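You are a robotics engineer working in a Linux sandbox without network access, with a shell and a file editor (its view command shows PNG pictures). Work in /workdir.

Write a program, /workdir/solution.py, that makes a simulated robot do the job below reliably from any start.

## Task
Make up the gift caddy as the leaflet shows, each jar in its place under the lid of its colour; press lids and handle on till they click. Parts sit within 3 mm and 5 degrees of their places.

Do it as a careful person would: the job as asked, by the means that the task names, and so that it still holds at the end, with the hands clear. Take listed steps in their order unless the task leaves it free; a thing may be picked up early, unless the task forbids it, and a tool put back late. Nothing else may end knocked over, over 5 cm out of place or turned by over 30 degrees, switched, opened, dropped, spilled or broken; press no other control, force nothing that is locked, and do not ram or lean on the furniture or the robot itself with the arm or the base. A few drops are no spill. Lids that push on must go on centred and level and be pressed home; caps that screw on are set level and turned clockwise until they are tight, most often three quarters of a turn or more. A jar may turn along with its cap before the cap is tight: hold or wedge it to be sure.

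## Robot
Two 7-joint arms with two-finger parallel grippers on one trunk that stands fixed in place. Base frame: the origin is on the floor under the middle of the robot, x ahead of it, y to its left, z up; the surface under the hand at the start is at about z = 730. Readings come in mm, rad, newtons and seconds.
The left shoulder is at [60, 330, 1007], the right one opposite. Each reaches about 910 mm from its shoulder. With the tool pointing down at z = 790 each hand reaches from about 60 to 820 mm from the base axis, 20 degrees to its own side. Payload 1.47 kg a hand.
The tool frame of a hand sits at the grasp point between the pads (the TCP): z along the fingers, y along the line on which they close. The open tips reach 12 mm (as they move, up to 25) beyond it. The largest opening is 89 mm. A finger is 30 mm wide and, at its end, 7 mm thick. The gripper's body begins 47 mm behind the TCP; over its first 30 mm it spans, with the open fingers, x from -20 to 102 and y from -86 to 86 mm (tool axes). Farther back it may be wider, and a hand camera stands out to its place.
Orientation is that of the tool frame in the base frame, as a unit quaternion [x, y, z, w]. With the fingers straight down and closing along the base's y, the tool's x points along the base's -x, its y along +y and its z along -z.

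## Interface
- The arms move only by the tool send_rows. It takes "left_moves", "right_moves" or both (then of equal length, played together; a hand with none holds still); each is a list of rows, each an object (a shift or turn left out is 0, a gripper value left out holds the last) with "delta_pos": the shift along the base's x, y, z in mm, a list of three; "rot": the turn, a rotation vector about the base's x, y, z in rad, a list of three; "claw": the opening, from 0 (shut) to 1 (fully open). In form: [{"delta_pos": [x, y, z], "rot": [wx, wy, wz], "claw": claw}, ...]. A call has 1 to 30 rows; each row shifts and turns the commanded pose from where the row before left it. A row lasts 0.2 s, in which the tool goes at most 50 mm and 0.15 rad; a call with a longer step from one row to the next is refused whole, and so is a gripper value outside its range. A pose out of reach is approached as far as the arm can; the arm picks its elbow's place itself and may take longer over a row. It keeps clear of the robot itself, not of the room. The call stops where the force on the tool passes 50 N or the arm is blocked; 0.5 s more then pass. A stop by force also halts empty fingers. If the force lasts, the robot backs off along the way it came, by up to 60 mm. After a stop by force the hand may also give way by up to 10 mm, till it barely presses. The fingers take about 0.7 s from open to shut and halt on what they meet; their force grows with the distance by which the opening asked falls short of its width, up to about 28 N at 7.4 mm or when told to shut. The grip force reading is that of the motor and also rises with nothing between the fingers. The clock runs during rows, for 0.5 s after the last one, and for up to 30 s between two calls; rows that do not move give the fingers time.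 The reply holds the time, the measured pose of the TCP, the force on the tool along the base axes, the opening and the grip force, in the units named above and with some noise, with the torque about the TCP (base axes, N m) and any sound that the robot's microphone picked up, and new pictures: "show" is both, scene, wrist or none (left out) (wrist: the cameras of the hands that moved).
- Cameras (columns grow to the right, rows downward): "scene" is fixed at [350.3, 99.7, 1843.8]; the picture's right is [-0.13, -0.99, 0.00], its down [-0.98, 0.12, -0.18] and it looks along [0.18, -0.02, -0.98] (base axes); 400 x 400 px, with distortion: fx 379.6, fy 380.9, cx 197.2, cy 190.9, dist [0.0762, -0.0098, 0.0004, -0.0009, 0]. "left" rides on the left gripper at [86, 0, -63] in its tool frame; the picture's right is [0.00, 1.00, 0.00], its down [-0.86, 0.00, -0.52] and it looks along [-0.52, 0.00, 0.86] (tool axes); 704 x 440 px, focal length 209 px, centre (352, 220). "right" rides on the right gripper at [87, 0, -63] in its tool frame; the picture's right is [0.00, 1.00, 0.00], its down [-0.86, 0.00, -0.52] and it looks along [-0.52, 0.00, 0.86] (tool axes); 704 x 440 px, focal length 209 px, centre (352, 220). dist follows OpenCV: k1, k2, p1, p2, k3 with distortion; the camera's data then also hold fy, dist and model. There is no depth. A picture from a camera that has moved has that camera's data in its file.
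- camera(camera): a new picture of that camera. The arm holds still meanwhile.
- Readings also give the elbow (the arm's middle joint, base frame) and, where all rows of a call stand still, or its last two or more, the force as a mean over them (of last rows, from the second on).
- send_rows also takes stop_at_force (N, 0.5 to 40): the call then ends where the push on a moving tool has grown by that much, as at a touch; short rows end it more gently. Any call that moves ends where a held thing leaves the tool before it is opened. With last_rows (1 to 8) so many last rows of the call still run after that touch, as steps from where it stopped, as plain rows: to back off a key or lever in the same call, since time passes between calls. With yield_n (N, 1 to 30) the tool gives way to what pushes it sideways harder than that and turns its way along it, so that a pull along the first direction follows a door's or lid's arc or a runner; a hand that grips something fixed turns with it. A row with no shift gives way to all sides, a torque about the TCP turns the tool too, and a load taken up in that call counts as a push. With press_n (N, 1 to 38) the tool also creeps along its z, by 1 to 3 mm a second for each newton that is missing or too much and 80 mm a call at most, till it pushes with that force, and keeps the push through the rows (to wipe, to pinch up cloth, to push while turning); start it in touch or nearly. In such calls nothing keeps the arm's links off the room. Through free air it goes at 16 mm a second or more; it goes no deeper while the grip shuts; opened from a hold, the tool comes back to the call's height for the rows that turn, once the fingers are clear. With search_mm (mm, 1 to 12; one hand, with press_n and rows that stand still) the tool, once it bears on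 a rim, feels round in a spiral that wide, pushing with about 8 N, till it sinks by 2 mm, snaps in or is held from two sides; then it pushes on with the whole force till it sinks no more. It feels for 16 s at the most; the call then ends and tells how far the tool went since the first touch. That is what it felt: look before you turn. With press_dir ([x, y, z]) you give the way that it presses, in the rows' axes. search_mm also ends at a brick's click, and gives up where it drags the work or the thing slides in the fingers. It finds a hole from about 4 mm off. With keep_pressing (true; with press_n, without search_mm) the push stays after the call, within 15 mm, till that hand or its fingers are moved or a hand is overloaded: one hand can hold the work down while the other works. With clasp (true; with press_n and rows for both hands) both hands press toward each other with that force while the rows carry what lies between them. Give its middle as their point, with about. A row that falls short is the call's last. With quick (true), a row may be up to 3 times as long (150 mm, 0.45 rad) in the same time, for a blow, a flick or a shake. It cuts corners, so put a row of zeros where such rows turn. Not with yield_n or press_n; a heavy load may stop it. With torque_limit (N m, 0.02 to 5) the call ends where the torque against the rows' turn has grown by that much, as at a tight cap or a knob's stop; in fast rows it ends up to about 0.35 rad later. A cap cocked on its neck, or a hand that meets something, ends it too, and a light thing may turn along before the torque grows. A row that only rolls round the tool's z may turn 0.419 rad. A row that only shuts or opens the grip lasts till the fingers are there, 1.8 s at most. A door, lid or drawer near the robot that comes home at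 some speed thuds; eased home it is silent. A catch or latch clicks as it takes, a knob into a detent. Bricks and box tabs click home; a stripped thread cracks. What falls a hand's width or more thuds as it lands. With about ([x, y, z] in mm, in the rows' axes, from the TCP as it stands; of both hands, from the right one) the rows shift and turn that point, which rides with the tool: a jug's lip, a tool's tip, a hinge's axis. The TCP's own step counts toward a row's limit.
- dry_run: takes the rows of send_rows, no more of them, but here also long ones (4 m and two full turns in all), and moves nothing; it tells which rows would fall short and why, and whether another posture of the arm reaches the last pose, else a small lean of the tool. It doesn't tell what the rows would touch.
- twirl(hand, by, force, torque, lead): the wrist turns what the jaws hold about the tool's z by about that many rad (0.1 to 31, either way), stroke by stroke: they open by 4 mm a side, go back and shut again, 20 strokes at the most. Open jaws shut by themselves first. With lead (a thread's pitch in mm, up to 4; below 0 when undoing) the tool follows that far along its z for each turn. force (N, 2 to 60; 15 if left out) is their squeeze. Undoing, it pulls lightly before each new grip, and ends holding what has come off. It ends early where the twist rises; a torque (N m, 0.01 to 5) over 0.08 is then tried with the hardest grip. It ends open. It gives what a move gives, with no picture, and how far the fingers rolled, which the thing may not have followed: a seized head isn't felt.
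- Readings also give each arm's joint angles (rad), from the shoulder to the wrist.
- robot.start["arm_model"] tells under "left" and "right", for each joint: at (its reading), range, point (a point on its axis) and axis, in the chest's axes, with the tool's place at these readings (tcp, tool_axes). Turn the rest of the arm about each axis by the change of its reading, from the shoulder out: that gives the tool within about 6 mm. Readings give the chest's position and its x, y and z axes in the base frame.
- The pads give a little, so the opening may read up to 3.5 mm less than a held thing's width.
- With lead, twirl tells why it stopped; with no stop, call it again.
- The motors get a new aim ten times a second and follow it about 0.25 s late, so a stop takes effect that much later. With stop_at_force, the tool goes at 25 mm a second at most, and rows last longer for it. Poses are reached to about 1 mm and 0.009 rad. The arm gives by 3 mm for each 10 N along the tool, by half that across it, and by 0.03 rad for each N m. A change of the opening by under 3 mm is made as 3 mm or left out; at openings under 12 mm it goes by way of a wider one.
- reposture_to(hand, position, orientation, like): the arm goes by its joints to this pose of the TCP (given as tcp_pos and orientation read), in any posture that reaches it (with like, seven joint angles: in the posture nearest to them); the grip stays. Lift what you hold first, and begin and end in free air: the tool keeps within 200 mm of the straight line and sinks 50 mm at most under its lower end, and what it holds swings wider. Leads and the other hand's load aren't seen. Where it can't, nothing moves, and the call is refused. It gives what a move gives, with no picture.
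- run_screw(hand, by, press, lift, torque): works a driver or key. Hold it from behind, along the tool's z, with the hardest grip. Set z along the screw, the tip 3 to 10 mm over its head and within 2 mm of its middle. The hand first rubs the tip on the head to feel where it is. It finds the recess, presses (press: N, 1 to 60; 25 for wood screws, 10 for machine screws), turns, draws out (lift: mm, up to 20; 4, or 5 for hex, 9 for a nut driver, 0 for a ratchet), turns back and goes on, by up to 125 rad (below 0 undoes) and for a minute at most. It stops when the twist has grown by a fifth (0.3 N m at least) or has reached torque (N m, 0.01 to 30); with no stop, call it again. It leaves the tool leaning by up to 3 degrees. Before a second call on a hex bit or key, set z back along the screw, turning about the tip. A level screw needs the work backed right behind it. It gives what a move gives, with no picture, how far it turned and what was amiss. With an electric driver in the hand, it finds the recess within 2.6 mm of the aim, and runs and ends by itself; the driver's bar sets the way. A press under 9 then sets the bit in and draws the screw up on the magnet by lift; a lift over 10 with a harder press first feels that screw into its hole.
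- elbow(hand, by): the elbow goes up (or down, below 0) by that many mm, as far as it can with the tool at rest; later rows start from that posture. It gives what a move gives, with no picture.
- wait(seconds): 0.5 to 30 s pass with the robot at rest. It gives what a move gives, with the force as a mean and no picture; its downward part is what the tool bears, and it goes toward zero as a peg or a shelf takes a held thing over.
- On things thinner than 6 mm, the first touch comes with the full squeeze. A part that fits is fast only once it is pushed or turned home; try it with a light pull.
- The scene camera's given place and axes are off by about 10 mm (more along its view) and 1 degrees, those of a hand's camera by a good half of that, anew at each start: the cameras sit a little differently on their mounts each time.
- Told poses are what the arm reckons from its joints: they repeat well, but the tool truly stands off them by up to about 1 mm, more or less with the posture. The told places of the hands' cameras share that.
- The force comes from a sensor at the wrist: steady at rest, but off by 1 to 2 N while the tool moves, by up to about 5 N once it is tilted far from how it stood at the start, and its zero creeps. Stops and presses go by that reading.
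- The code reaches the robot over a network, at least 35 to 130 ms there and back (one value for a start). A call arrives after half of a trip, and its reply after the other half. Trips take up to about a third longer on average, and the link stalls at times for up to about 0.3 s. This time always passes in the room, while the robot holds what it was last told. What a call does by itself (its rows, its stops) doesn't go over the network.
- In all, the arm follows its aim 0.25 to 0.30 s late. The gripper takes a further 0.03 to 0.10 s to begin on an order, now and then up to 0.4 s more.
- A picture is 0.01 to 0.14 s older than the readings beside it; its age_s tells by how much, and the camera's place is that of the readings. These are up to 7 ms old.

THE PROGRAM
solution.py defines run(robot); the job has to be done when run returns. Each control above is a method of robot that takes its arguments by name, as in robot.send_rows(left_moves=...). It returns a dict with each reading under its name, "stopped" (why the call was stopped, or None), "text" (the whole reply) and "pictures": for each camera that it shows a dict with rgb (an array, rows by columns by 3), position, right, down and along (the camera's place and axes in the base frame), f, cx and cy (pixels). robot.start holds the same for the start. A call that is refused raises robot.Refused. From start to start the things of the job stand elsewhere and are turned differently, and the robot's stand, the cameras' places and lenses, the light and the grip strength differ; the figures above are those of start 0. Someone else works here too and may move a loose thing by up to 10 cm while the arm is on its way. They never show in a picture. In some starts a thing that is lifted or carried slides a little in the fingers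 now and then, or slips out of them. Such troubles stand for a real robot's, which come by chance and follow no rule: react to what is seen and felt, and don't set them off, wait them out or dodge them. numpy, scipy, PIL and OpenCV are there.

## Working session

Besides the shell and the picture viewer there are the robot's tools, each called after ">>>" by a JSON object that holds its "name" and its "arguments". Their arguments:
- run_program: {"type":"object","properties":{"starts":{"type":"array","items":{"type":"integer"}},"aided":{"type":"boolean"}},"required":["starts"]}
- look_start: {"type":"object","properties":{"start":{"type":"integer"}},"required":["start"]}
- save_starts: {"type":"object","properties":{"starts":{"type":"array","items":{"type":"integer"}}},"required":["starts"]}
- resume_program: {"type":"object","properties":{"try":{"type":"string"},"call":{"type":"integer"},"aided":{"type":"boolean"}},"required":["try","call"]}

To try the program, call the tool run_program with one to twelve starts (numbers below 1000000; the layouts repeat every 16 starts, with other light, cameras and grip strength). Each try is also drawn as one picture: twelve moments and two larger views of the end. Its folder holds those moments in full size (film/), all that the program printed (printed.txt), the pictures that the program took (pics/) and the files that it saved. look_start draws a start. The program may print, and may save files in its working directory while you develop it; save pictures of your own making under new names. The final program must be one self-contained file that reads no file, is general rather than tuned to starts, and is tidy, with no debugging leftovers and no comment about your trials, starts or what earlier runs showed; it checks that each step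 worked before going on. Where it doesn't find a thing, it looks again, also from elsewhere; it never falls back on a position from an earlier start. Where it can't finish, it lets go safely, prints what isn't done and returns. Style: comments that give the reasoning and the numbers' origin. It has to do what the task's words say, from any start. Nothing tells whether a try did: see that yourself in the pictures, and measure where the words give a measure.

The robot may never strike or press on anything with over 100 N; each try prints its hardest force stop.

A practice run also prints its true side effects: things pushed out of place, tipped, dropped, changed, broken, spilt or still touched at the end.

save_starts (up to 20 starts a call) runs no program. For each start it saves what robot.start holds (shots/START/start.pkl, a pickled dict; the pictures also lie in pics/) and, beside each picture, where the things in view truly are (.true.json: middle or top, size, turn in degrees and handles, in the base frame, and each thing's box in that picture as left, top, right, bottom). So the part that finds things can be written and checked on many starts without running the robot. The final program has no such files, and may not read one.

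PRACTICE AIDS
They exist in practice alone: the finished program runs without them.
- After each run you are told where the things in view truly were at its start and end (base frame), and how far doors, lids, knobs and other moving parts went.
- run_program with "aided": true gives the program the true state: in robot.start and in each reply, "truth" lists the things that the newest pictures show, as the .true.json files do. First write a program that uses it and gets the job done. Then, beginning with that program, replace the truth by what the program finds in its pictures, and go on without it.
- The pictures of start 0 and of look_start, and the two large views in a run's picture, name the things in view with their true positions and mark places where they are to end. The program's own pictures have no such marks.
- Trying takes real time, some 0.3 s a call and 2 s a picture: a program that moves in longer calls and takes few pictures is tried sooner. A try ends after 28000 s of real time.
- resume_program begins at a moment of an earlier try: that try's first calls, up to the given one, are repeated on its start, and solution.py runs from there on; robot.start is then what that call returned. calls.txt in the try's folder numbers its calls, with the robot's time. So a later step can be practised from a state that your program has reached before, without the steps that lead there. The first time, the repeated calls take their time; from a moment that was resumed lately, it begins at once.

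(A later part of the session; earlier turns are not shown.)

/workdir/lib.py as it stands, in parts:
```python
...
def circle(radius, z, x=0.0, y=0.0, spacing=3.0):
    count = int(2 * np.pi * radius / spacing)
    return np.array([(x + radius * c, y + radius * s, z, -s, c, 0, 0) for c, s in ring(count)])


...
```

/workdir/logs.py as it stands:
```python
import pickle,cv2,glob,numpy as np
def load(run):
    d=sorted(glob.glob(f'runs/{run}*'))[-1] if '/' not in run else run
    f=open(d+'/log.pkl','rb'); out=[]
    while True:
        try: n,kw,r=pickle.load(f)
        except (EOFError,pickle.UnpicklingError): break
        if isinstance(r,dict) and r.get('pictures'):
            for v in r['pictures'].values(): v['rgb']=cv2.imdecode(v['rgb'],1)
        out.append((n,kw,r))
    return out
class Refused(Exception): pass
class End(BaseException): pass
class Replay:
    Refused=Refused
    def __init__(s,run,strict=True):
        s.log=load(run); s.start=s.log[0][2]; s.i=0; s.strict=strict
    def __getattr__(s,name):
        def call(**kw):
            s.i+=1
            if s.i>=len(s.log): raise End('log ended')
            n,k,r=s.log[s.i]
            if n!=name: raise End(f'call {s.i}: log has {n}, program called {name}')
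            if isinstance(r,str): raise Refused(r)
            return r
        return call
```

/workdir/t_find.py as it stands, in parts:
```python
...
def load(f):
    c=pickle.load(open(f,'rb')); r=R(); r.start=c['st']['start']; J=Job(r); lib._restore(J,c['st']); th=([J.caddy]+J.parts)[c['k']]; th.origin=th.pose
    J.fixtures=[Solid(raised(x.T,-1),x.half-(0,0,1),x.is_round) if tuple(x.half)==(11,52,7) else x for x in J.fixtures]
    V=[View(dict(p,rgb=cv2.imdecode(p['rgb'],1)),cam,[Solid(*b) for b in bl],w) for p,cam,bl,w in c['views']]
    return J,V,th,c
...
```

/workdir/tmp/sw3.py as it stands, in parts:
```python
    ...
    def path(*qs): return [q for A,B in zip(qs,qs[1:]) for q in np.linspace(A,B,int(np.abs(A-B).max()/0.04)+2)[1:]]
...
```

```bash
cd /workdir && cat src/80_planning.py src/70_arm.py
```

```text
# ---------------------------------------------------------------- planning

RISE = 45.0     # things are reached and left by at least this much of straight way up
SLIDE = 20.0    # about as far as a thing can slide down between the pads and still be held
# Where one hand can hold a thing for the other to take: between the shoulders, above all else.
MEETINGS = [standing(x, y, TABLE + 210) @ turn for x, y in ((560, -40), (560, 40), (620, 0)) for turn in ANY_WAY[::2]]
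DRAG = 50.0     # a stroke of the fingertips; after a longer one they would run off a rolling jar
HOVER = SLIDE + 8       # how far above its surroundings a load waits for the last look


def strain(arm, T, opening, obstacles, spare):
    """How awkward it is for the hand to come straight down to T; infinite if it can't, with some
    mm and degrees to spare."""
    twist = abs(wrapped(yaw_of(T) - arm.bearing(T[:3, 3])))
    lean = 180 - tilt_of(T)
    # The last joint turns by 172 degrees either way; a leaning hand's camera meets the arm sooner.
    if twist + spare > (168 if lean < 10 else 133):
        return np.inf
    if not (arm.reaches(T, spare) and arm.reaches(backed(T, RISE), spare)):
        return np.inf
    # A hand on its side comes from where its shoulder is, or it would cross the other arm.
    if abs(T[2, 1]) > 0.7 and T[:3, 2] @ unit(T[:3, 3] - arm.linkage.shoulder) < 0.7:
        return np.inf
    gap = 12.0
    for height in (0, 15, RISE):
        gap = clearance(carry(backed(T, height), hand_skin(opening)), obstacles, gap)
        if gap < 0.1 + spare / 3:
            return np.inf
    # A gap of only 2 mm weighs as much as 84 degrees of lean: a tight spot is worse than an odd posture.
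    return 14 / gap + twist / 45 + lean / 12 + max(0, arm.linkage.stretch(raised(T, RISE)) - 590) / 10


def easiest(arm, poses, grasp, opening, obstacles, count, spare=3):
    """The easiest few of a thing's poses at which the hand can hold it by this grasp, with their strain."""
    rated = sorted(((strain(arm, T @ grasp, opening, obstacles, spare), T) for T in poses), key=lambda pair: pair[0])
    fitting = ((cost, T) for cost, T in rated if cost < np.inf
               and any(clearance(arm.links(q), obstacles) > spare for q in arm.linkage.postures(T @ grasp)))
    return list(itertools.islice(fitting, count))


def can_close(T, kind, obstacles):
    """Whether nothing else stands between the fingers when they come to grip a thing."""
    return all(clearance(carry(T, hand_skin(opening)), obstacles, 1) > 0
               for opening in range(kind.width, kind.gaps[0], 6))


def drawn_in(arm, T, by=0):
    """T, drawn toward the table's front middle by some mm, or as far as the arm's reach demands."""
    inward = unit(np.r_[300 - T[0, 3], -T[1, 3], 0])
    return shifted(T, inward * max(by, 1.3 * (arm.linkage.stretch(T) + 2 - arm.FARTHEST)))


def straight(arm, joints, *poses):
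    """The joints every 25 mm on a straight way from pose to pose; None if the arm can't follow."""
    way = [joints]
    for A, B in zip(poses, poses[1:]):
        for share in np.linspace(0, 1, steps_between(A, B, 25) + 1)[1:]:
            way.append(arm.linkage.follow(way[-1], between(A, B, share)))
            if way[-1] is None:
                return None
    return way


@dataclasses.dataclass
class Way:
    up: list                # the poses up to where the hand crosses over
    down: list              # the poses from where it has crossed
    joints: np.ndarray      # the arm's joints when it has crossed
    swings: bool            # whether it crosses by the joints rather than in a straight line
    then: list              # the poses to which it can go on


def route(arm, joints, start, goal, skin, obstacles, swings, then=(), like=None):
    """The lowest clear way from start to goal that goes up, across and down, and from which the arm
    can go straight on to some further poses; None if there is none. A swing by the joints gets more
    room, since its way is less exactly known, and must keep a load upright; it ends in a posture
    like the given joints, else in one of the usual ones."""
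    margin = 22 if swings else 9

    def tools(way):
        return [arm.linkage.forward(q)[0] for q in way]

    def gap(way):
        return min(clearance(carry(T, skin), obstacles) for T in tools(way))

    def room(way):
        return min(clearance(arm.links(q), obstacles) for q in way)

    def crossings(q, A, B):
        if not swings:
            yield straight(arm, q, A, B)
            return
        for end in arm.linkage.postures(B) if like is None else (straight(arm, like, goal, B) or [])[-1:]:
            way = list(np.linspace(q, end, int(np.abs(end - q).max() / 0.04) + 2))
            if not arm.load or all(T[2, :3] @ start[2, :3] > 0.93 for T in tools(way)):
                yield way

    for inset, rise in itertools.product((0, 60, 130), (0, 15, 30, 50, 75, 100, 130, 165, 200, 240)):
        level = min(start[2, 3], goal[2, 3]) + rise
        up, down = ([raised(T, min(RISE, height)), drawn_in(arm, raised(T, height), inset)]
                    for T in (start, goal) for height in [max(0, level - T[2, 3])])
        if min(clearance(carry(T, skin), obstacles) for T in (up[1], down[1])) < margin:
            continue
        lifting = straight(arm, joints, start, up[0])
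        rising = lifting and straight(arm, lifting[-1], *up)
        for crossing in crossings(rising[-1], up[1], down[1]) if rising else ():
            sinking = crossing and gap(crossing) > margin - 2 and straight(arm, crossing[-1], down[1], down[0])
            ending = sinking and straight(arm, sinking[-1], down[0], goal, *then)
            if (ending and gap(rising[1:] + sinking) > 0
                    and room(lifting + rising + crossing + sinking + ending) > min(0, room([joints]) - 2)):
                return Way(up, [down[1], down[0], goal], crossing[-1], swings, then)
    return None


@dataclasses.dataclass
class Choice:
    """How to take a thing."""
    arm: Arm
    kind: Kind
    grasp: np.ndarray       # the tool's pose in the thing's frame ...
    turn: np.ndarray        # ... after this turn of the thing, which leaves it the same
    joints: np.ndarray      # the posture in which the arm comes above it
    goal: np.ndarray        # the pose that it can then be brought to


def outlook(target, bearing, slope, distance):
    """The tool's pose from which its camera sees the target along a bearing, at `slope` degrees
    from straight down. The target then shows in the upper half of the picture, clear of the fingers."""
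    ray, axes = tool_axes(bearing, slope)[:, 2], tool_axes(bearing, slope + 8)
    return pose(target - distance * ray - axes @ CAMERA_AT, axes)


def outlooks(arm, target, aside):
    """Poses for a look at a target, the best first: steeply from the front, or flatly from some
    degrees aside, which shows heights."""
    return [outlook(target, arm.bearing(target) + aside * share, slope, distance)
            for share in (1, 0.5) for slope in ((35, 25, 15) if aside else (15, 28, 40)) for distance in (290, 350)]


# ---------------------------------------------------------------- one arm

class Trouble(Exception):
    """A step did not work out."""


class Impasse(Trouble):
    """A step can't be done, so that trying it again is of no use."""


class Arm:
    """Moves one arm and keeps its latest readings. Every move starts from the measured pose, so
    what a stop or a sagging load did to the commanded pose never adds up."""

    FARTHEST, NEAREST = 637.0, 215.0     # shoulder to wrist, with some bend left in the elbow

    def __init__(self, robot, side):
        self.robot, self.side, self.sign = robot, side, 1 if side == "left" else -1
        self.linkage = Linkage(robot.start, side)
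        self.rest = pose((350, self.sign * 320, 980), tool_axes(0, 10))
        self.rest_joints = next(self.linkage.postures(self.rest))
        self.load, self.white, self.partner = None, None, None
        self.clicked, self.mishaps = False, 0       # since it has gripped its load
        self.note(robot.start)
        self.idle_force = self.force
        told = robot.start["pictures"][side]
        axes = Rotation.from_matrix(np.c_[told["right"], told["down"], told["along"]]).as_matrix()
        self.mount = inverse(self.pose) @ pose(told["position"], axes)

    def read(self, reply):
        self.note(reply)
        self.partner.note(reply)

    def note(self, reply):
        own = {key[len(self.side) + 1:]: value for key, value in reply.items() if key.startswith(self.side + "_")}
        self.pose = pose(own["tcp_pos"], Rotation.from_quat(own["orientation"]).as_matrix())
        self.force, self.joints = np.array(own["force"]), np.array(own["joint angles"])
        self.opening, self.stopped = own["opening"], reply["stopped"]
        self.clicked |= "snap" in (reply.get("heard") or "")

    def send(self, rows, **options):
        for first in range(0, len(rows), 30):
            reply = self.robot.send_rows(**{self.side + "_moves": rows[first:first + 30]}, **options)
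            self.read(reply)
            if self.stopped:
                break
        return reply

    def move(self, *goals, step=35.0, guard=None):
        """Goes straight from pose to pose, `step` mm a row; with a guard (N) only until it feels
        that much. Tells whether it went the whole way."""
        if all(steps_between(self.pose, goal, 2.5) == 1 for goal in goals) and not guard:
            return True
        rows = []
        for A, B in zip((self.pose, *goals), goals):
            count = steps_between(A, B, step)
            rows += [dict(delta_pos=list((B - A)[:3, 3] / count), rot=list(turn_between(A, B) / count))] * count
        self.send(rows, **({"stop_at_force": guard} if guard else {}))
        return not self.stopped

    def swing(self, goal, joints):
        """Goes by the joints, which also puts the elbow in its place. Tells whether it got there."""
        try:
            self.read(self.robot.reposture_to(hand=self.side, position=list(goal[:3, 3]), like=list(joints),
                                              orientation=list(Rotation.from_matrix(goal[:3, :3]).as_quat())))
        except self.robot.Refused:
            return False
        return not self.stopped

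    def leave_wall(self):
        """Sets the upper arm upright, with the hand 0.4 rad toward the middle. On that way the elbow's
        lean only shrinks, whereas a direct swing to the rest may take it farther out first. An elbow
        that hangs inward comes up where it is, or the hand would sink, and then leans to the front."""
        hangs, roll = self.joints[1] > 0.2, self.joints[6] / 2
        for turn, lean, bend in [(1.3 * self.joints[0], 0, 1.9), (0, 0.3, 1.6)] if hangs else [(0, 0, 1.9)]:
            joints = np.array([turn, lean, 0.4 - turn, bend, 0, np.pi - bend - lean, roll])
            self.swing(self.linkage.forward(joints)[0], joints)

    def grip(self, opening):
        if abs(opening - self.opening) > 1.5:
            self.send([dict(claw=min(1.0, opening / WIDE_OPEN))])

    def press(self, most, deepest):
        """Pushes straight down until it hears a click (True), or feels `most` N or has sunk by
        `deepest` mm (False), and eases off again.

        The arm gives about 1 mm for each newton, mostly at its shoulder. So the push is made as a
        turn about the shoulder, and what still pulls sideways is taken out from step to step;
        otherwise the hand would drag the work along."""
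        anchor, lever = self.pose, self.pose[:3, 3] - self.linkage.shoulder
        turn = 3.5 * np.cross(UP, lever) / (lever[:2] @ lever[:2])
        total = np.r_[-(self.force - self.idle_force)[2] * UP, 0, 0, 0]
        while not self.clicked and total[2] > -2 * most - deepest:
            push, off = self.force - self.idle_force, (anchor - self.pose)[:3, 3]
            if push[2] > most or off[2] > deepest:
                break
            shift = np.cross(turn, lever) + (0.7 * off + 0.12 * push) * (1, 1, 0)
            self.send([dict(delta_pos=list(shift), rot=list(turn))])
            total += np.r_[shift, turn]
            dbg("   press", self.force - self.idle_force, (self.pose - anchor)[:3, 3], self.clicked)
            if self.stopped:
                return self.clicked     # a stop eases off by itself
        # The hand stays as deep as it has sunk, or it would lift the work.
        total[2] += max(0, (anchor - self.pose)[2, 3] - 1)
        self.send([dict(delta_pos=list(-total[:3] / 4), rot=list(-total[3:] / 4))] * 4)
        return self.clicked

    def wipe(self, shift):
        """Goes along at 20 mm a second, pressing down with 5 N."""
        count = int(np.linalg.norm(shift) / 4)
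        rows = [dict(delta_pos=[0, 0, 0])] * 4 + [dict(delta_pos=list(shift / count))] * count
        self.send(rows, press_n=5, press_dir=[0, 0, -1], yield_n=15)

    def picture(self):
        # A picture is up to 0.14 s older than its readings, so the hand first comes to rest.
        reply = self.send([dict(delta_pos=[0, 0, 0])] * 2, show="wrist")
        self.idle_force = self.force
        return reply["pictures"][self.side]

    def view(self, picture, tool, hidden_by=()):
        own = [solid.placed(tool) for solid in fingers(self.opening) + HAND_BODY[:1]]
        return View(picture, tool @ self.mount, own + list(hidden_by), self.white)

    def reaches(self, T, spare=0):
        return self.NEAREST + spare < self.linkage.stretch(T) < self.FARTHEST - spare

    def bearing(self, place):
        """The direction (degrees) from the shoulder to a place."""
        out = place - self.linkage.shoulder
        return np.degrees(np.arctan2(out[1], out[0]))

    def bends(self, joints):
        """The arm's course from shoulder to hand as rows of point and radius, as the cameras see
        it. The housings of elbow and wrist stand out along their axes, to the arm's own side."""
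        T, points, axes = self.linkage.forward(joints)
        elbow, wrist, out = points[3], points[5], self.sign * axes
        forearm = out[4] * np.sign(out[4] @ (wrist - elbow))
        return np.array([(*points[1], 62), (*elbow, 60), (*(elbow + 78 * out[3]), 66),
                         (*(wrist - 275 * forearm + 65 * out[3]), 48), (*(wrist - 250 * forearm), 48),
                         (*(wrist - 165 * forearm), 42), (*(wrist + 62 * out[5]), 42), (*wrist, 44),
                         (*carry(T, -self.linkage.wrist_back * UP), 44), (*carry(T, -170 * UP), 44)])

    def links(self, joints):
        """The arm as a string of balls, no more than 35 mm apart."""
        bends = self.bends(joints)
        return np.vstack([np.linspace(a, b, int(np.linalg.norm(b - a) / 35) + 2) for a, b in zip(bends, bends[1:])])

    def hand(self, T=None):
        T = self.pose if T is None else T
        return [solid.placed(T) for solid in fingers(self.opening) + HAND_BODY + [HAND_CAMERA]]

    def solids(self, at_rest=False):
        T, joints = (self.rest, self.rest_joints) if at_rest else (self.pose, self.joints)
        bends = self.bends(joints)
        return self.hand(T) + [tube(a[3] + 10, a[:3], b[:3]) for a, b in zip(bends, bends[1:])]

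    def skin(self, slide=0):
        """The hand with what it holds, in the tool frame; the load also as if it had slid down."""
        held = [carry(inverse(self.pose) @ raised(self.load.pose, -by), self.load.kind.shape.skin)
                for by in {0, slide} if self.load]
        return np.vstack([hand_skin(round(self.opening))] + held)
```

```bash
cd /workdir && ls runs | tail -12 && cat x_rack.py && ls tmp | head -80 && cat tmp/re82c.py
```

```text
040_start86
040_start87
040_start88
040_start89
040_start90
040_start91
040_start92
040_start93
042_start0
042_start3
042_start5
042_start8

# ---- DEV ONLY: let lids fall over the empty rack, to practise the recovery
def _practice(job):
    job.survey(); job.face_caddy()
    for p in job.dividers:
        if not p.done: job.persist(job.install, p)
    rng = np.random.default_rng(int(abs(job.arms[0].mount[:3, 3].sum()) * 1e4))
    for lid in job.lids[:5]:
        try:
            job.persist(job.fetch, lid); arm = lid.parent
            at = (rng.choice([-1, 1]) * rng.uniform(15, 62), rng.uniform(-45, 40), 0)
            job.hover(arm, [standing(*carry(job.rack[0].T, at)[:2], TABLE + 16)], rng.uniform(40, 100))
            arm.grip(85); arm.move(raised(arm.pose, 30)); arm.opening = 0
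            with contextlib.suppress(Trouble): job.check_hold(arm)
            arm.opening = 85
            job.find_again(lid)
            where = carry(inverse(job.rack[0].T), lid.pose[:3, 3]).round(); tilt = round(tilt_of(lid.pose))
            dbg('DROPPED', lid.name, np.round(at), where, tilt)
            job.persist(job.fetch, lid); arm = lid.parent
            job.set_down(arm, job.free_spots(lid, lid.kind.rests, 4))
            print('ok', lid.name, where, tilt); dbg('RESULT ok', lid.name)
        except (Trouble, job.robot.Refused) as e:
            print('FAIL', lid.name, e); dbg('RESULT FAIL', lid.name, e); break
    job.stand_down()
Job.run = _practice
a.txt
at_025_start16_164.pkl
at_025_start16_165.pkl
at_025_start19_114.pkl
at_025_start19_129.pkl
at_025_start19_143.pkl
at_025_start19_155.pkl
at_025_start19_169.pkl
at_025_start19_182.pkl
at_025_start19_194.pkl
at_025_start19_208.pkl
at_025_start19_279.pkl
at_025_start19_483.pkl
at_025_start19_484.pkl
at_025_start19_505.pkl
at_025_start22_149.pkl
at_025_start22_150.pkl
at_025_start22_398.pkl
at_025_start22_73.pkl
at_025_start29_111.pkl
at_025_start29_184.pkl
at_025_start29_186.pkl
at_025_start29_196.pkl
at_025_start29_210.pkl
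at_025_start29_212.pkl
at_025_start29_444.pkl
at_025_start29_445.pkl
at_025_start29_545.pkl
at_025_start29_546.pkl
at_025_start29_547.pkl
at_025_start29_548.pkl
at_025_start29_614.pkl
at_027_start18_179.pkl
at_028_start23_138.pkl
at_028_start23_140.pkl
at_028_start27_259.pkl
at_028_start27_261.pkl
b.txt
base.txt
c1.py
c2.pkl
c2.py
caddymoves.py
calls.py
cand.py
cand0.pkl
cand1.pkl
cand2.py
cases
cell.pkl
cell.py
cm.py
ctrace.py
e038.txt
e039.txt
e040.txt
e1.py
e2.py
e3.py
e4.py
e5.py
e6.py
e7.py
endf.png
endf.py
endm.png
endm.py
endt.py
f0.txt
f1.txt
first.pkl
h1.py
h2.py
h3.py
h4.py
h5.py
jl.py
l1.txt
lib_new.py
loc0.pkl
exec(open('tmp/re82.py').read().split("if __name__")[0])
leaf=job.fixtures[-2]
def d(*a,truth=None,**k):
    if 'candidate' in str(a[0]) and a[4]>0.35: print(a[1:],'to leaflet',leaf.distance(carry(truth[1],[LID.middle])))
lib.dbg=d
for lid in job.lids:
  for ns in ((312,315,319),(302,304,308),(244,248,253)):
    vs=V(*ns); f=job.tumbled(lid,Plan(vs,(800,-150),(1010,300)),()); print('==',lid.name,ns,[(round(float(m),2),T[:3,3]) for m,T in f if T[0,3]>860][:3])
```

```bash
cd /workdir && d=$(ls -d runs/042* | head -1); echo $d; ls $d; grep -n "find again\|merits\|found\|TROUBLE\|STOPPED\|candidate\|scores" $d/dbg.txt | cut -c1-220 | tail -70
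```

```text
runs/042_start0
calls.txt
dbg.txt
end_truth.pkl
film
film.png
fits.pkl
log.pkl
pics
printed.txt
solution.py
state_00.pkl
state_01.pkl
state_02.pkl
47:105   238 find again red lid
48:112   254   scores [ 576.5   90.4  735.2] [ 100.  100.  100.  100.  100.  100.]
49:112   254   candidate red lid [ 579.6   91.8  733.3] [ 0. -0.  1.] 0.77  ERR [ 0.7  0.5 -0.7]
50:112   254   candidate red lid [ 579.3   91.1  746.5] [ 0.  0. -1.] 0.69  ERR [ 0.4  0.4 -1.5]
51:112   254   candidate red lid [ 579.7   91.7  733.4] [ 0. -0.  1.] 0.77  ERR [ 0.7  0.5 -0.6]
52:112   254   candidate red lid [ 579.3   91.   746.6] [ 0.  0. -1.] 0.68  ERR [ 0.4  0.4 -1.4]
53:112   254   candidate red lid [ 579.4   91.1  746.5] [ 0.  0. -1.] 0.72  ERR [ 0.4  0.4 -1.5]
54:112   254   candidate red lid [ 579.7   91.7  733.5] [ 0. -0.  1.] 0.77  ERR [ 0.7  0.5 -0.5]
55:112   254   candidate red lid [ 579.3   91.1  746.6] [ 0.  0. -1.] 0.7  ERR [ 0.4  0.4 -1.4]
56:112   254   candidate red lid [ 579.7   91.7  733.5] [ 0. -0.  1.] 0.77  ERR [ 0.7  0.5 -0.5]
57:112   254   candidate red lid [ 579.4   91.1  746.6] [ 0.  0. -1.] 0.68  ERR [ 0.4  0.4 -1.4]
58:112   254   candidate red lid [ 579.6   91.6  733.5] [ 0. -0.  1.] 0.76  ERR [ 0.7  0.4 -0.5]
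59:112   254   candidate red lid [ 579.3   90.9  746.8] [ 0.  0. -1.] 0.69  ERR [ 0.4  0.2 -1.2]
60:112   254   candidate red lid [ 567.1   85.1  757.7] [ 0.9  0.4  0. ] 0.24  ERR [-5.5 -3.1 16.7]
61:112   254   candidate red lid [ 569.5   81.8  757.7] [ 0.8  0.6  0. ] 0.21  ERR [-4.1 -4.9 16.7]
62:112   254   candidate red lid [ 573.1   83.4  757.7] [ 0.6  0.8  0. ] 0.19  ERR [-1.7 -2.1 16.7]
63:112   254   candidate red lid [ 576.3   82.4  757.7] [ 0.2  1.   0. ] 0.3  ERR [-1.  -1.8 16.7]
64:112   254   candidate red lid [ 576.9   69.9  757.7] [-0.3  1.   0. ] 0.21  ERR [ -3.9 -14.3  16.7]
65:112   254   candidate red lid [ 565.4   84.6  757.7] [-1.   0.3  0. ] 0.24  ERR [-20.3  -4.3  16.7]
66:112   254   merits red lid [0.64, 0.64, 0.65, 0.65, 0.65]  ERR [ 0.7  0.5 -0.7]
67:122   282   candidate red lid [808.9 -10.1 730. ] [ 0.  0.  1.] 0.67  ERR [ 229.9 -101.1   -4. ]
68:122   282   merits red lid [0.67]  ERR [ 229.9 -101.1   -4. ]
69:122   282 found red lid 180 [809. -10. 744.]  ERR [ 229.9 -101.1   -4. ]
77:133   309 TROUBLE no hand can set the red lid upright
```

```bash
cd /workdir && d=runs/042_start0; sed -n 40,48p $d/dbg.txt | cut -c1-200; echo ...; sed -n 66,90p $d/dbg.txt | cut -c1-200; sed -n 232,312p $d/calls.txt | cut -c1-170; grep -n "SURE *=\|SURE,\|FAINT" src/*.py | head
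```

```text
 90   210   level [-1.  -0.5 32.5] [ 0.  -0.3 -0.1] False
 91   213   lowered [ 0.6 -1.  -0.4] [ 0.5 -0.3  0.8] False
 95   218   fit caddy: 0.66 [-1.6 -0.8  0. ] [ 0.   0.  -0.4]  ERR [ 0.   0.2  0. ]
 95   218   fit second short divider: 0.78 [ 0.7  0.3 -0.6] [ 0.3 -0.1 -0. ]  ERR [ 0.8  0.5 -0.6]
 95   218 red lid: left cost 9.8 tilt 15 x -1 yaw -75 -> -15 [ 0.9  0.8  0.   1.5  0.1  0.6 -0.4]
100   228   fit red lid: 0.88 [-0.8  1.2  0. ] [ 0.  0.  0.]  ERR [-0.4  0.5  0. ]
102   232   gripped 57.3 [-0.3 -0.  -0.2] [-0.4 -0.2  0.3]
105   238 find again red lid
112   254   scores [ 576.5   90.4  735.2] [ 100.  100.  100.  100.  100.  100.]
...
112   254   merits red lid [0.64, 0.64, 0.65, 0.65, 0.65]  ERR [ 0.7  0.5 -0.7]
122   282   candidate red lid [808.9 -10.1 730. ] [ 0.  0.  1.] 0.67  ERR [ 229.9 -101.1   -4. ]
122   282   merits red lid [0.67]  ERR [ 229.9 -101.1   -4. ]
122   282 found red lid 180 [809. -10. 744.]  ERR [ 229.9 -101.1   -4. ]
122   282 DROPPED red lid [ 25.  28.   0.] [  90.  259.   12.] 180
122   282 blue lid: right cost 9.8 tilt 8 x -0 yaw 15 -> 30 [ 0.3  0.9 -0.   1.3 -0.   0.9  0. ]
122   282 aside blue lid
126   295   fit blue lid: 0.82 [-0.4  0.3  0. ] [ 0.  0.  0.]  ERR [ 0.6 -0.6  0. ]
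128   300   gripped 57.9 [-0.7  0.   0.8] [ 0.7  0.1  2.2]
130   306   lowered [ 0.4 -0.2  0.2] [-0.6 -0.4  2.8] False
133   309   fit blue lid: 0.83 [ 0.7  0.5  0. ] [ 0.  0. -0.]  ERR [ 0.1  0.3  0. ]
133   309 TROUBLE no hand can set the red lid upright
133   309 RESULT FAIL red lid no hand can set the red lid upright
135   314 cpu 56
src/50_vision.py:84:FAINT_EDGE = 0.035      # change of colour per pixel, as a share of the brightness, that counts half
src/50_vision.py:120:    scores = strengths[thin] / (strengths[thin] + FAINT_EDGE)
src/50_vision.py:131:    trust = (mid >= left) * (mid > right) * mid ** 2 / (mid ** 2 + FAINT_EDGE ** 2)
src/60_search.py:39:            total = total + weight * doubled / (np.abs(doubled) + 1e-6) * strength / (strength + FAINT_EDGE)
src/65_things.py:6:SURE, FAINT = 0.4, 0.25
src/75_table.py:159:        seen = support > (FAINT if np.linalg.norm((T - thing.pose)[:3, 3]) < 2 else thing.kind.sure)
src/90_job.py:98:                    and self.fitted(part, views, dict(x=4, y=4))[1] < FAINT):
```

```bash
cd /workdir && cat dev_log.py; cat tmp/re82.py; diff -r old/src_040 src
```

```text
# ---- DEV ONLY: log every call
import pickle as _pk, time as _tm
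_S = dict(t=0, truth=[], n=0, f=None)
def dbg(*a, truth=None, loud=False):
    s = ' '.join(str(x) for x in a)
    if truth and _S['truth']:
        thing, T = truth; key = thing.name.split()[-1].replace('jar', 'cracker')
        c = [t for t in _S['truth'] if key in t['name'] and (thing.colour in (None, 'pale') or key == 'handle' or thing.colour in t['name'])]
        h = dict(caddy=23, divider=20, cracker=35, lid=7, card=34, handle=72)[key]
        mid = carry(T, (-4 * (key == 'caddy'), 0, h))
        if c:
            t = min(c, key=lambda t: np.linalg.norm(mid - t['centre'])); s += f"  ERR {mid - t['centre']}"
    if _S['f'] is None: _S['f'] = open('dbg.txt', 'w')
    print(f"{_S['n']:3d} {_S['t']:5.0f} {s}", file=_S['f'], flush=True)
    if s.startswith('cpu'): print(f"{_S['n']} t{_S['t']:.0f} {s[:150]}")
class _Logged:
    def __init__(s, robot):
        s._r = robot; s.Refused = robot.Refused; s.start = robot.start; s._f = open('log.pkl', 'wb'); s._put('start', {}, robot.start)
    def _put(s, name, kw, r):
        if isinstance(r, dict) and r.get('pictures'):
            r = dict(r, pictures={k: dict(v, rgb=cv2.imencode('.png', v['rgb'])[1]) for k, v in r['pictures'].items()})
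        _pk.dump((name, kw, r), s._f); s._f.flush()
    def __getattr__(s, name):
        f = getattr(s._r, name)
        def call(**kw):
            _S['n'] += 1
            try: r = f(**kw)
            except s.Refused as e:
                s._put(name, kw, 'REFUSED ' + str(e)); dbg('   REFUSED', name, str(e)[:200], loud=True); raise
            s._put(name, kw, r); _S['t'] = r.get('t', _S['t'])
            if r.get('pictures') and r.get('truth'): _S['truth'] = r['truth']
            if r.get('stopped') and 'changed by' not in r['stopped']: dbg('   [stop]', r['stopped'][:150], loud=True)
            if r.get('heard'): dbg('   [heard]', r['heard'], loud=r['heard'] != 'snap')
            return r
        return call
RESUME = None; NOSAVE = False
def _state(job):
    own = {id(x): i for i, x in enumerate(job.arms + [job.caddy] + job.parts)}
    return dict(n=_S['n'], mounts=[a.mount for a in job.arms], idle=[a.idle_force for a in job.arms], white=[a.white for a in job.arms],
                things=[(own.get(id(t.parent)), t.local) for t in [job.caddy] + job.parts],
                fixtures=[(s.T, s.half, s.is_round) for s in job.fixtures + job.ground[1:]], room=(job.ground[0].corner, job.ground[0].room.clip(0, 60).round().astype(np.uint8)),
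                start={k: v for k, v in job.arms[0].robot.start.items() if k in ('arm_model', 'chest position', 'chest axes')})
def _restore(job, st):
    own = job.arms + [job.caddy] + job.parts
    for a, m, f in zip(job.arms, st['mounts'], st['idle']): a.mount, a.idle_force = m, f
    for a, w in zip(job.arms, st.get('white', ())): a.white = w
    for t, (p, l) in zip(own[2:], st['things']): t.parent, t.local = None if p is None else own[p], l
    S = [Solid(*x) for x in st['fixtures']]; c = Clutter.__new__(Clutter); c.corner, c.room = st['room'][0], np.where(st['room'][1] == 60, 80, st['room'][1]).astype(np.float32)
    job.fixtures, job.ground = S[:-2], [c, S[-1]]; job.add_wall(S[-2]); job.rack = S[:3]; job.leaflet = S[-3].T @ inverse(LEAFLET.solids[0].T)
_look = Table.look
def _tagged(job, arm):
    v = _look(job, arm); v.n, v.side = _S['n'], arm.side; return v
Table.look = _tagged
def _record(job, thing, views, spans, frame, T):
    plain = lambda S: [(s.T, s.half, s.is_round) for s in S]
    with open(_S.get('fits', 'fits.pkl'), 'ab') as f:
        _pk.dump(dict(name=thing.name, T=T, frame=frame, spans=spans, held=thing.parent in job.arms, placed=thing.parent is job.caddy, others=plain(job.solids(thing)),
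                      views=[(v.n, v.side, v.camera, plain(v.blind)) for v in views if hasattr(v, 'n')], truth=_S['truth']), f)
_fitted = Table.fitted
def _recorded(job, thing, views, spans, frame=None, guess=None, kind=None):
    if guess is None: _record(job, thing, views, spans, frame, thing.pose)
    return _fitted(job, thing, views, spans, frame, guess, kind)
Table.fitted = _recorded
_persist = Job.persist
def _saving(job, step, *how):
    if step == job.install:
        part = how[0]
        if RESUME and part.parent is job.caddy: return
        if 'fits' not in _S and not NOSAVE: _pk.dump(_state(job), open(f'state_{job.parts.index(part):02d}.pkl', 'wb'))
    return _persist(job, step, *how)
Job.persist = _saving
_run = run
def run(robot):
    np.set_printoptions(precision=1, suppress=True, linewidth=170, sign=' ')
    t = _tm.process_time()
    robot = _Logged(robot)
    if RESUME:
        import base64, zlib
        st = _pk.loads(zlib.decompress(base64.b64decode(RESUME))); _S['n'] = st['n']
        robot.start = dict(robot.start, **st['start'])
        robot.start['pictures'] = {h: dict(position=[0, 0, 0], right=X, down=Y, along=UP) for h in ('left', 'right')}
        Job.survey = lambda job: _restore(job, st)
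    job = Job(robot); job.run()
    if _S['truth']:
        r = robot.camera(camera='scene'); _pk.dump(r.get('truth'), open('end_truth.pkl', 'wb'))
    dbg('cpu', round(_tm.process_time() - t), loud=True)
import sys,glob,json,pickle,os,numpy as np,cv2
sys.path.insert(0,'.')
import lib
from lib import *
np.set_printoptions(precision=2,suppress=True,linewidth=200)
D='runs/040_start82/pics/'
class R: start=pickle.load(open('shots/82/start.pkl','rb'))
job=Job(R); told={a.side:a.mount for a in job.arms}
def pic(name):
    p=json.load(open(D+name+'.json')); p['rgb']=cv2.imread(D+name+'.png')[...,::-1].copy(); side=name.split('_')[1]
    cam=pose(p['position'],Rotation.from_matrix(np.c_[p['right'],p['down'],p['along']]).as_matrix())
    return p,cam@inverse(told[side])
names=[os.path.basename(p)[:-4] for p in sorted(glob.glob(D+'*.png'))]
views,points=[],[]
if os.path.exists('tmp/re82.pkl'): lib._restore(job,pickle.load(open('tmp/re82.pkl','rb')))
else:
    for arm in job.arms:
        P,T=zip(*[pic(n) for n in names[3:17] if arm.side in n])
        arm.mount,seen=calibrate(P,T,arm.mount); arm.white=white_of(map(arm.view,P,T)); points.append(seen); views+=map(arm.view,P,T)
    plan=Plan(views,*TOP); print(job.identify(plan,SURE))
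    job.fixtures+=LEAFLET.at(find_leaflet(np.vstack(points),views,job.caddy.pose[:3,3])); job.add_wall(find_wall(plan))
    job.ground=[Clutter(plan,job.solids()),box((200,1200),(-1500,1500),(TABLE-40,TABLE))]
    pickle.dump(lib._state(job),open('tmp/re82.pkl','wb'))
job.caddy.put(standing(705.4,69.3,TABLE,-8))
for p in job.dividers+job.jars: p.local,p.parent,p.done=p.seat,job.caddy,True
for a in job.arms: a.pose,a.joints=a.rest,a.rest_joints
lid=job.lids[0]; lid.origin=lid.pose
def V(*ns):
    out=[]
    for n in names:
        if int(n[:3]) in ns: a=job.arms['right' in n]; out.append(a.view(*pic(n)))
    return out
lib.dbg=lambda *a,**k: print(*a)
if __name__=='__main__':
  hr=Job.has_room
  def has_room(self,shape,T,*but):
    r=hr(self,shape,T,*but); pts=carry(T,shape.skin[:,:3]); g=np.min([s.distance(pts) for s in self.solids(*but)],axis=0)
    print('     room',r,T[:3,3],T[:3,2],np.percentile(g,[0,25,50,75,100])); return r
  Job.has_room=has_room
  print(job.locate(lid,Plan(V(286,288,290,293,295,297,299),*WHOLE_TOP)))
  print(job.locate(lid,Plan(V(302,304,308),*WHOLE_TOP)))
  print(job.locate(lid,Plan(V(312,315,319),*WHOLE_TOP)))
diff -r old/src_040/35_kit.py src/35_kit.py
89a90
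> BEHIND_LEAFLET = box((-195, 195), (7, 100), (0, 480))     # less the few mm by which its pose may be off
diff -r old/src_040/75_table.py src/75_table.py
50c50
<         self.fixtures, self.ground = [], []
---
>         self.fixtures, self.ground, self.rack, self.leaflet = [], [], [], None
88c88,89
<                 self.fixtures += LEAFLET.at(find_leaflet(np.vstack(points), views, self.caddy.pose[:3, 3]))
---
>                 self.leaflet = find_leaflet(np.vstack(points), views, self.caddy.pose[:3, 3])
>                 self.fixtures += LEAFLET.at(self.leaflet)
119c120,121
<         self.fixtures = RACK.at(rack) + HANDLE_STAND.at(self.handle.pose)
---
>         self.rack = RACK.at(rack)
>         self.fixtures = self.rack + HANDLE_STAND.at(self.handle.pose)
165,170c167,177
<         points = carry(T, shape.skin[:, :3])
<         gaps = np.min([solid.distance(points) for solid in self.solids(*but)], axis=0)
<         height = points[:, 2].min() - TABLE
<         # A divider is only 4 mm thick, and may lie face to face with something.
<         apart = np.percentile(gaps, 75) > 3 if shape in (LONG_DIVIDER, SHORT_DIVIDER) else np.median(gaps) > 5
<         return apart and height > -12 and min(gaps.min(), height) < 10
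---
>         points, solids = carry(T, shape.skin[:, :3]), self.solids(*but)
>         height, gaps = points[:, 2].min() - TABLE, np.array([solid.distance(points) for solid in solids])
>         if height < -12 or min(gaps.min(), height) > 10:
>             return False
>         if shape in (LONG_DIVIDER, SHORT_DIVIDER):
>             # It is only 4 mm thick, and may lie face to face with something.
>             return np.percentile(gaps.min(axis=0), 75) > 3
>         if shape is LID and height > 0.5:
>             # It is hollow, so off the table it can hang right over the rack's posts.
>             gaps = gaps[[solid not in self.rack for solid in solids]]
>         return np.median(gaps.min(axis=0)) > 5
174a182,184
>             # The leaflet shows the lids nearly life-size; a fit to those reaches through its face.
>             if BEHIND_LEAFLET.placed(self.leaflet).distance(carry(T, kind.shape.skin[:, :3])).min() < 0:
>                 return False
```

```bash
cd /workdir && d=runs/042_start0; wc $d/calls.txt; head -c 600 $d/calls.txt; cat tmp/calls.py; python - <<'E'
import pickle,numpy as np
np.set_printoptions(precision=0,suppress=True)
f=open('runs/042_start0/log.pkl','rb'); L=[]
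while True:
    try: L.append(pickle.load(f))
    except EOFError: break
for i in range(232,285):
    n,kw,r=L[i]
    print(i,n,[k if k!='hand' else kw[k] for k in kw][:3], r if isinstance(r,str) else (np.array(r['left_tcp_pos']),np.array(r['right_tcp_pos']),list(r.get('pictures') or ())))
E
```

```text
 135  540 2930 runs/042_start0/calls.txt
1 2.3 s reposture_to
2 5.9 s reposture_to
3 8.1 s reposture_to
4 10.0 s reposture_to
5 11.0 s send_rows
6 14.1 s reposture_to
7 15.1 s send_rows
8 17.6 s reposture_to
9 18.6 s send_rows
10 20.7 s reposture_to
11 21.8 s send_rows
12 24.9 s reposture_to
13 25.9 s send_rows
14 28.6 s reposture_to
15 29.6 s send_rows
16 32.0 s reposture_to
17 33.1 s send_rows
18 35.0 s reposture_to
19 38.0 s reposture_to
20 39.1 s send_rows
21 41.0 s reposture_to
22 42.1 s send_rows
23 44.5 s reposture_to
24 45.5 s send_rows
25 47.7 s reposture_to
26 48.7 s send_rows
27 52.5 s reposture_to
28 53.5 s send_rows
29 5import sys; sys.path.insert(0,'.')
import logs,glob,numpy as np
np.set_printoptions(precision=1,suppress=True,linewidth=200)
d=sorted(glob.glob(f'runs/{sys.argv[1]}*'))[-1]; L=logs.load(d); key=sys.argv[4] if len(sys.argv)>4 else None
for i in range(int(sys.argv[2]),int(sys.argv[3])+1):
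    n,kw,r=L[i]; s='left' if 'left_moves' in kw or kw.get('hand')=='left' else 'right'; rows=kw.get(s+'_moves',[])
    what=f"{len(rows)}r {np.sum([x.get('delta_pos',[0,0,0]) for x in rows],axis=0)} {[round(x['claw']*89) for x in rows if 'claw' in x]} g{kw.get('stop_at_force','')}" if rows else n[:6]+str(np.array(kw.get('position',0)))
    if not isinstance(r,dict): print(i,s[0],what,r); continue
    t=[(t['centre'],t['yaw'],t.get('tilt')) for t in r.get('truth') or [] if key and key in t['name']]
    print(i,s[0],what,np.array(r[s+'_tcp_pos']),np.array(r[s+'_force']),r[s+'_opening'],(r['stopped'] or '')[8:50],*t)Traceback (most recent call last):
  File "<stdin>", line 8, in <module>
IndexError: list index out of range
```

```bash
cd /workdir && python tmp/calls.py 042_start0 100 124 "red" | cut -c1-200; ls runs/042_start0/pics | tail -12
```

```text
100 l 2r [0 0 0] [] g [ 450.1 -239.1  801.6] [ 0.4  0.4 -0.1] 79.5  ([742.0, 268.0, 765.0], 173.0, 0) ([449.0, -240.0, 737.0], -152.0, 0)
101 l 10r [ -1.8   0.6 -45.1] [] g4 [ 448.1 -239.   756.5] [0.3 0.4 0. ] 79.5  ([742.0, 268.0, 765.0], 173.0, 0) ([449.0, -240.0, 737.0], -152.0, 0)
102 l 1r [0 0 0] [0] g [ 448.  -238.9  756.4] [0.  0.2 0.2] 57.3  ([742.0, 268.0, 765.0], 173.0, 0) ([448.0, -240.0, 737.0], -152.0, 0)
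103 l 14r [130.3 294.8  65. ] [] g [577.6  56.  821.4] [ 0.3  0.4 -0.1] 57.3  ([742.0, 268.0, 765.0], 173.0, 0) ([578.0, 55.0, 802.0], -152.0, 0)
104 l 1r [0 0 0] [85] g [577.6  56.  821.4] [0.1 0.4 0. ] 85.2  ([742.0, 268.0, 765.0], 173.0, 0) ([579.0, 91.0, 741.0], -152.0, 0)
105 l 1r [ 0.  0. 30.] [] g [578.   55.8 851. ] [0.6 0.3 0.3] 85.2  ([742.0, 268.0, 765.0], 173.0, 0) ([579.0, 91.0, 741.0], -152.0, 0)
106 l repost[350. 320. 980.] [349.5 319.9 980.1] [-0.1  0.  -0.1] 85.2  ([742.0, 268.0, 765.0], 173.0, 0) ([579.0, 91.0, 741.0], -152.0, 0)
107 r repost[402.5 -89.2 924.1] [402.5 -88.9 924. ] [-0.1  0.6 -0.3] 88.8  ([742.0, 268.0, 765.0], 173.0, 0) ([579.0, 91.0, 741.0], -152.0, 0)
108 r 2r [0 0 0] [] g [402.6 -89.3 924.2] [-0.2  0.2 -0.1] 88.8  ([742.0, 268.0, 765.0], 173.0, 0) ([579.0, 91.0, 741.0], -152.0, 0)
109 r repost[328.9  32.8 868.6] [328.6  33.4 868.9] [-0.4  0.5 -0.2] 88.8  ([742.0, 268.0, 765.0], 173.0, 0) ([579.0, 91.0, 741.0], -152.0, 0)
110 r 2r [0 0 0] [] g [328.6  33.2 868.8] [-0.2  0.5 -0.5] 88.8  ([742.0, 268.0, 765.0], 173.0, 0) ([579.0, 91.0, 741.0], -152.0, 0)
111 r repost[ 492.4 -199.8  868.6] [ 492.2 -200.1  868.6] [-0.3  0.7 -0.1] 88.8  ([742.0, 268.0, 765.0], 173.0, 0) ([579.0, 91.0, 741.0], -152.0, 0)
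112 r 2r [0 0 0] [] g [ 492.1 -199.9  868.5] [-0.6  0.8 -0.2] 88.8  ([742.0, 268.0, 765.0], 173.0, 0) ([579.0, 91.0, 741.0], -152.0, 0)
113 r repost[ 350. -320.  980.] [ 350.  -319.9  979.6] [ 0.   0.6 -0.1] 88.8  ([742.0, 268.0, 765.0], 173.0, 0) ([579.0, 91.0, 741.0], -152.0, 0)
114 l repost[462.3 145.5 927.4] [462.5 144.6 927.1] [0.2 0.9 0. ] 85.2  ([742.0, 268.0, 765.0], 173.0, 0) ([579.0, 91.0, 741.0], -152.0, 0)
115 l 1r [0 0 0] [89] g [462.6 144.8 927.2] [0.3 0.9 0.1] 88.8  ([742.0, 268.0, 765.0], 173.0, 0) ([579.0, 91.0, 741.0], -152.0, 0)
116 l 2r [0 0 0] [] g [462.6 144.8 927.2] [0.1 0.8 0.2] 88.8  ([742.0, 268.0, 765.0], 173.0, 0) ([579.0, 91.0, 741.0], -152.0, 0)
117 l repost[530.6 270.5 871.9] [530.7 270.6 872.4] [0.6 1.3 0.2] 88.8  ([742.0, 268.0, 765.0], 173.0, 0) ([579.0, 91.0, 741.0], -152.0, 0)
118 l 2r [0 0 0] [] g [530.6 270.4 872.4] [0.6 1.3 0. ] 88.8  ([742.0, 268.0, 765.0], 173.0, 0) ([579.0, 91.0, 741.0], -152.0, 0)
119 l 2r [ 0.   0.  29.5] [] g [530.5 270.8 902.1] [0.4 1.  0.2] 88.8  ([742.0, 268.0, 765.0], 173.0, 0) ([579.0, 91.0, 741.0], -152.0, 0)
120 l repost[412.   12.1 901.9] [412.2  12.  901.8] [-1.6  1.3 -0.1] 88.8  ([742.0, 268.0, 765.0], 173.0, 0) ([579.0, 91.0, 741.0], -152.0, 0)
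121 l 2r [ -0.2   0.1 -29.9] [] g [411.6  12.4 872.3] [-1.3  0.7  0.2] 88.8  ([742.0, 268.0, 765.0], 173.0, 0) ([579.0, 91.0, 741.0], -152.0, 0)
122 l 2r [0 0 0] [] g [411.5  12.4 872.5] [-1.2  0.8  0. ] 88.8  ([742.0, 268.0, 765.0], 173.0, 0) ([579.0, 91.0, 741.0], -152.0, 0)
123 l repost[350. 320. 980.] [349.5 320.  979.8] [-0.1 -0.4  0.2] 88.8  ([742.0, 268.0, 765.0], 173.0, 0) ([579.0, 91.0, 741.0], -152.0, 0)
124 r 1r [0 0 0] [80] g [ 350.1 -319.8  979.7] [-0.1  0.6 -0.3] 80.1  ([742.0, 268.0, 765.0], 173.0, 0) ([579.0, 91.0, 741.0], -152.0, 0)
145_left.json
145_left.png
147_left.json
147_left.png
151_left.json
151_left.png
156_right.json
156_right.png
164_right.json
164_right.png
167_scene.json
167_scene.png
```

```bash
cd /workdir && cat logs.py | head -30; python - <<'E'
import sys; sys.path.insert(0,'.')
import logs,cv2,numpy as np
L=logs.load('runs/042_start0')
ims=[]
for i in (116,118,122):
    p=L[i][2]['pictures']['left']; im=p['rgb']
    if im.ndim!=3: im=cv2.imdecode(im,1)
    im=im[...,::-1].copy()
    for P,c in (((809,-10,740),(0,255,255)),((579,91,741),(255,0,255))):
        d=np.array(P)-p['position']; u=p['cx']+p['f']*d@p['right']/(d@p['along']); v=p['cy']+p['f']*d@p['down']/(d@p['along'])
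        cv2.circle(im,(int(u),int(v)),22,c,1)
    ims.append(cv2.resize(im[:300,100:600],None,fx=2,fy=2))
cv2.imwrite('tmp/v.png',np.vstack(ims))
for t in L[122][2]['truth']: print(t['name'],t['centre'])
E
```

```text
import pickle,cv2,glob,numpy as np
def load(run):
    d=sorted(glob.glob(f'runs/{run}*'))[-1] if '/' not in run else run
    f=open(d+'/log.pkl','rb'); out=[]
    while True:
        try: n,kw,r=pickle.load(f)
        except (EOFError,pickle.UnpicklingError): break
        if isinstance(r,dict) and r.get('pictures'):
            for v in r['pictures'].values(): v['rgb']=cv2.imdecode(v['rgb'],1)
        out.append((n,kw,r))
    return out
class Refused(Exception): pass
class End(BaseException): pass
class Replay:
    Refused=Refused
    def __init__(s,run,strict=True):
        s.log=load(run); s.start=s.log[0][2]; s.i=0; s.strict=strict
    def __getattr__(s,name):
        def call(**kw):
            s.i+=1
            if s.i>=len(s.log): raise End('log ended')
            n,k,r=s.log[s.i]
            if n!=name: raise End(f'call {s.i}: log has {n}, program called {name}')
            if isinstance(r,str): raise Refused(r)
            return r
        return call
gift caddy [713.0, 81.0, 753.0]
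long divider [717.0, 81.0, 756.0]
short divider [717.0, 45.0, 756.0]
short divider [717.0, 117.0, 756.0]
red cracker jar [742.0, 268.0, 765.0]
yellow cracker jar [538.0, 293.0, 765.0]
green cracker jar [659.0, 391.0, 765.0]
pink cracker jar [633.0, 262.0, 765.0]
blue cracker jar [431.0, 234.0, 765.0]
orange cracker jar [491.0, 425.0, 765.0]
gift card [810.0, 325.0, 768.0]
red jar lid [579.0, 91.0, 741.0]
yellow jar lid [844.0, -209.0, 737.0]
green jar lid [594.0, -104.0, 737.0]
pink jar lid [408.0, -28.0, 737.0]
blue jar lid [723.0, -121.0, 737.0]
```

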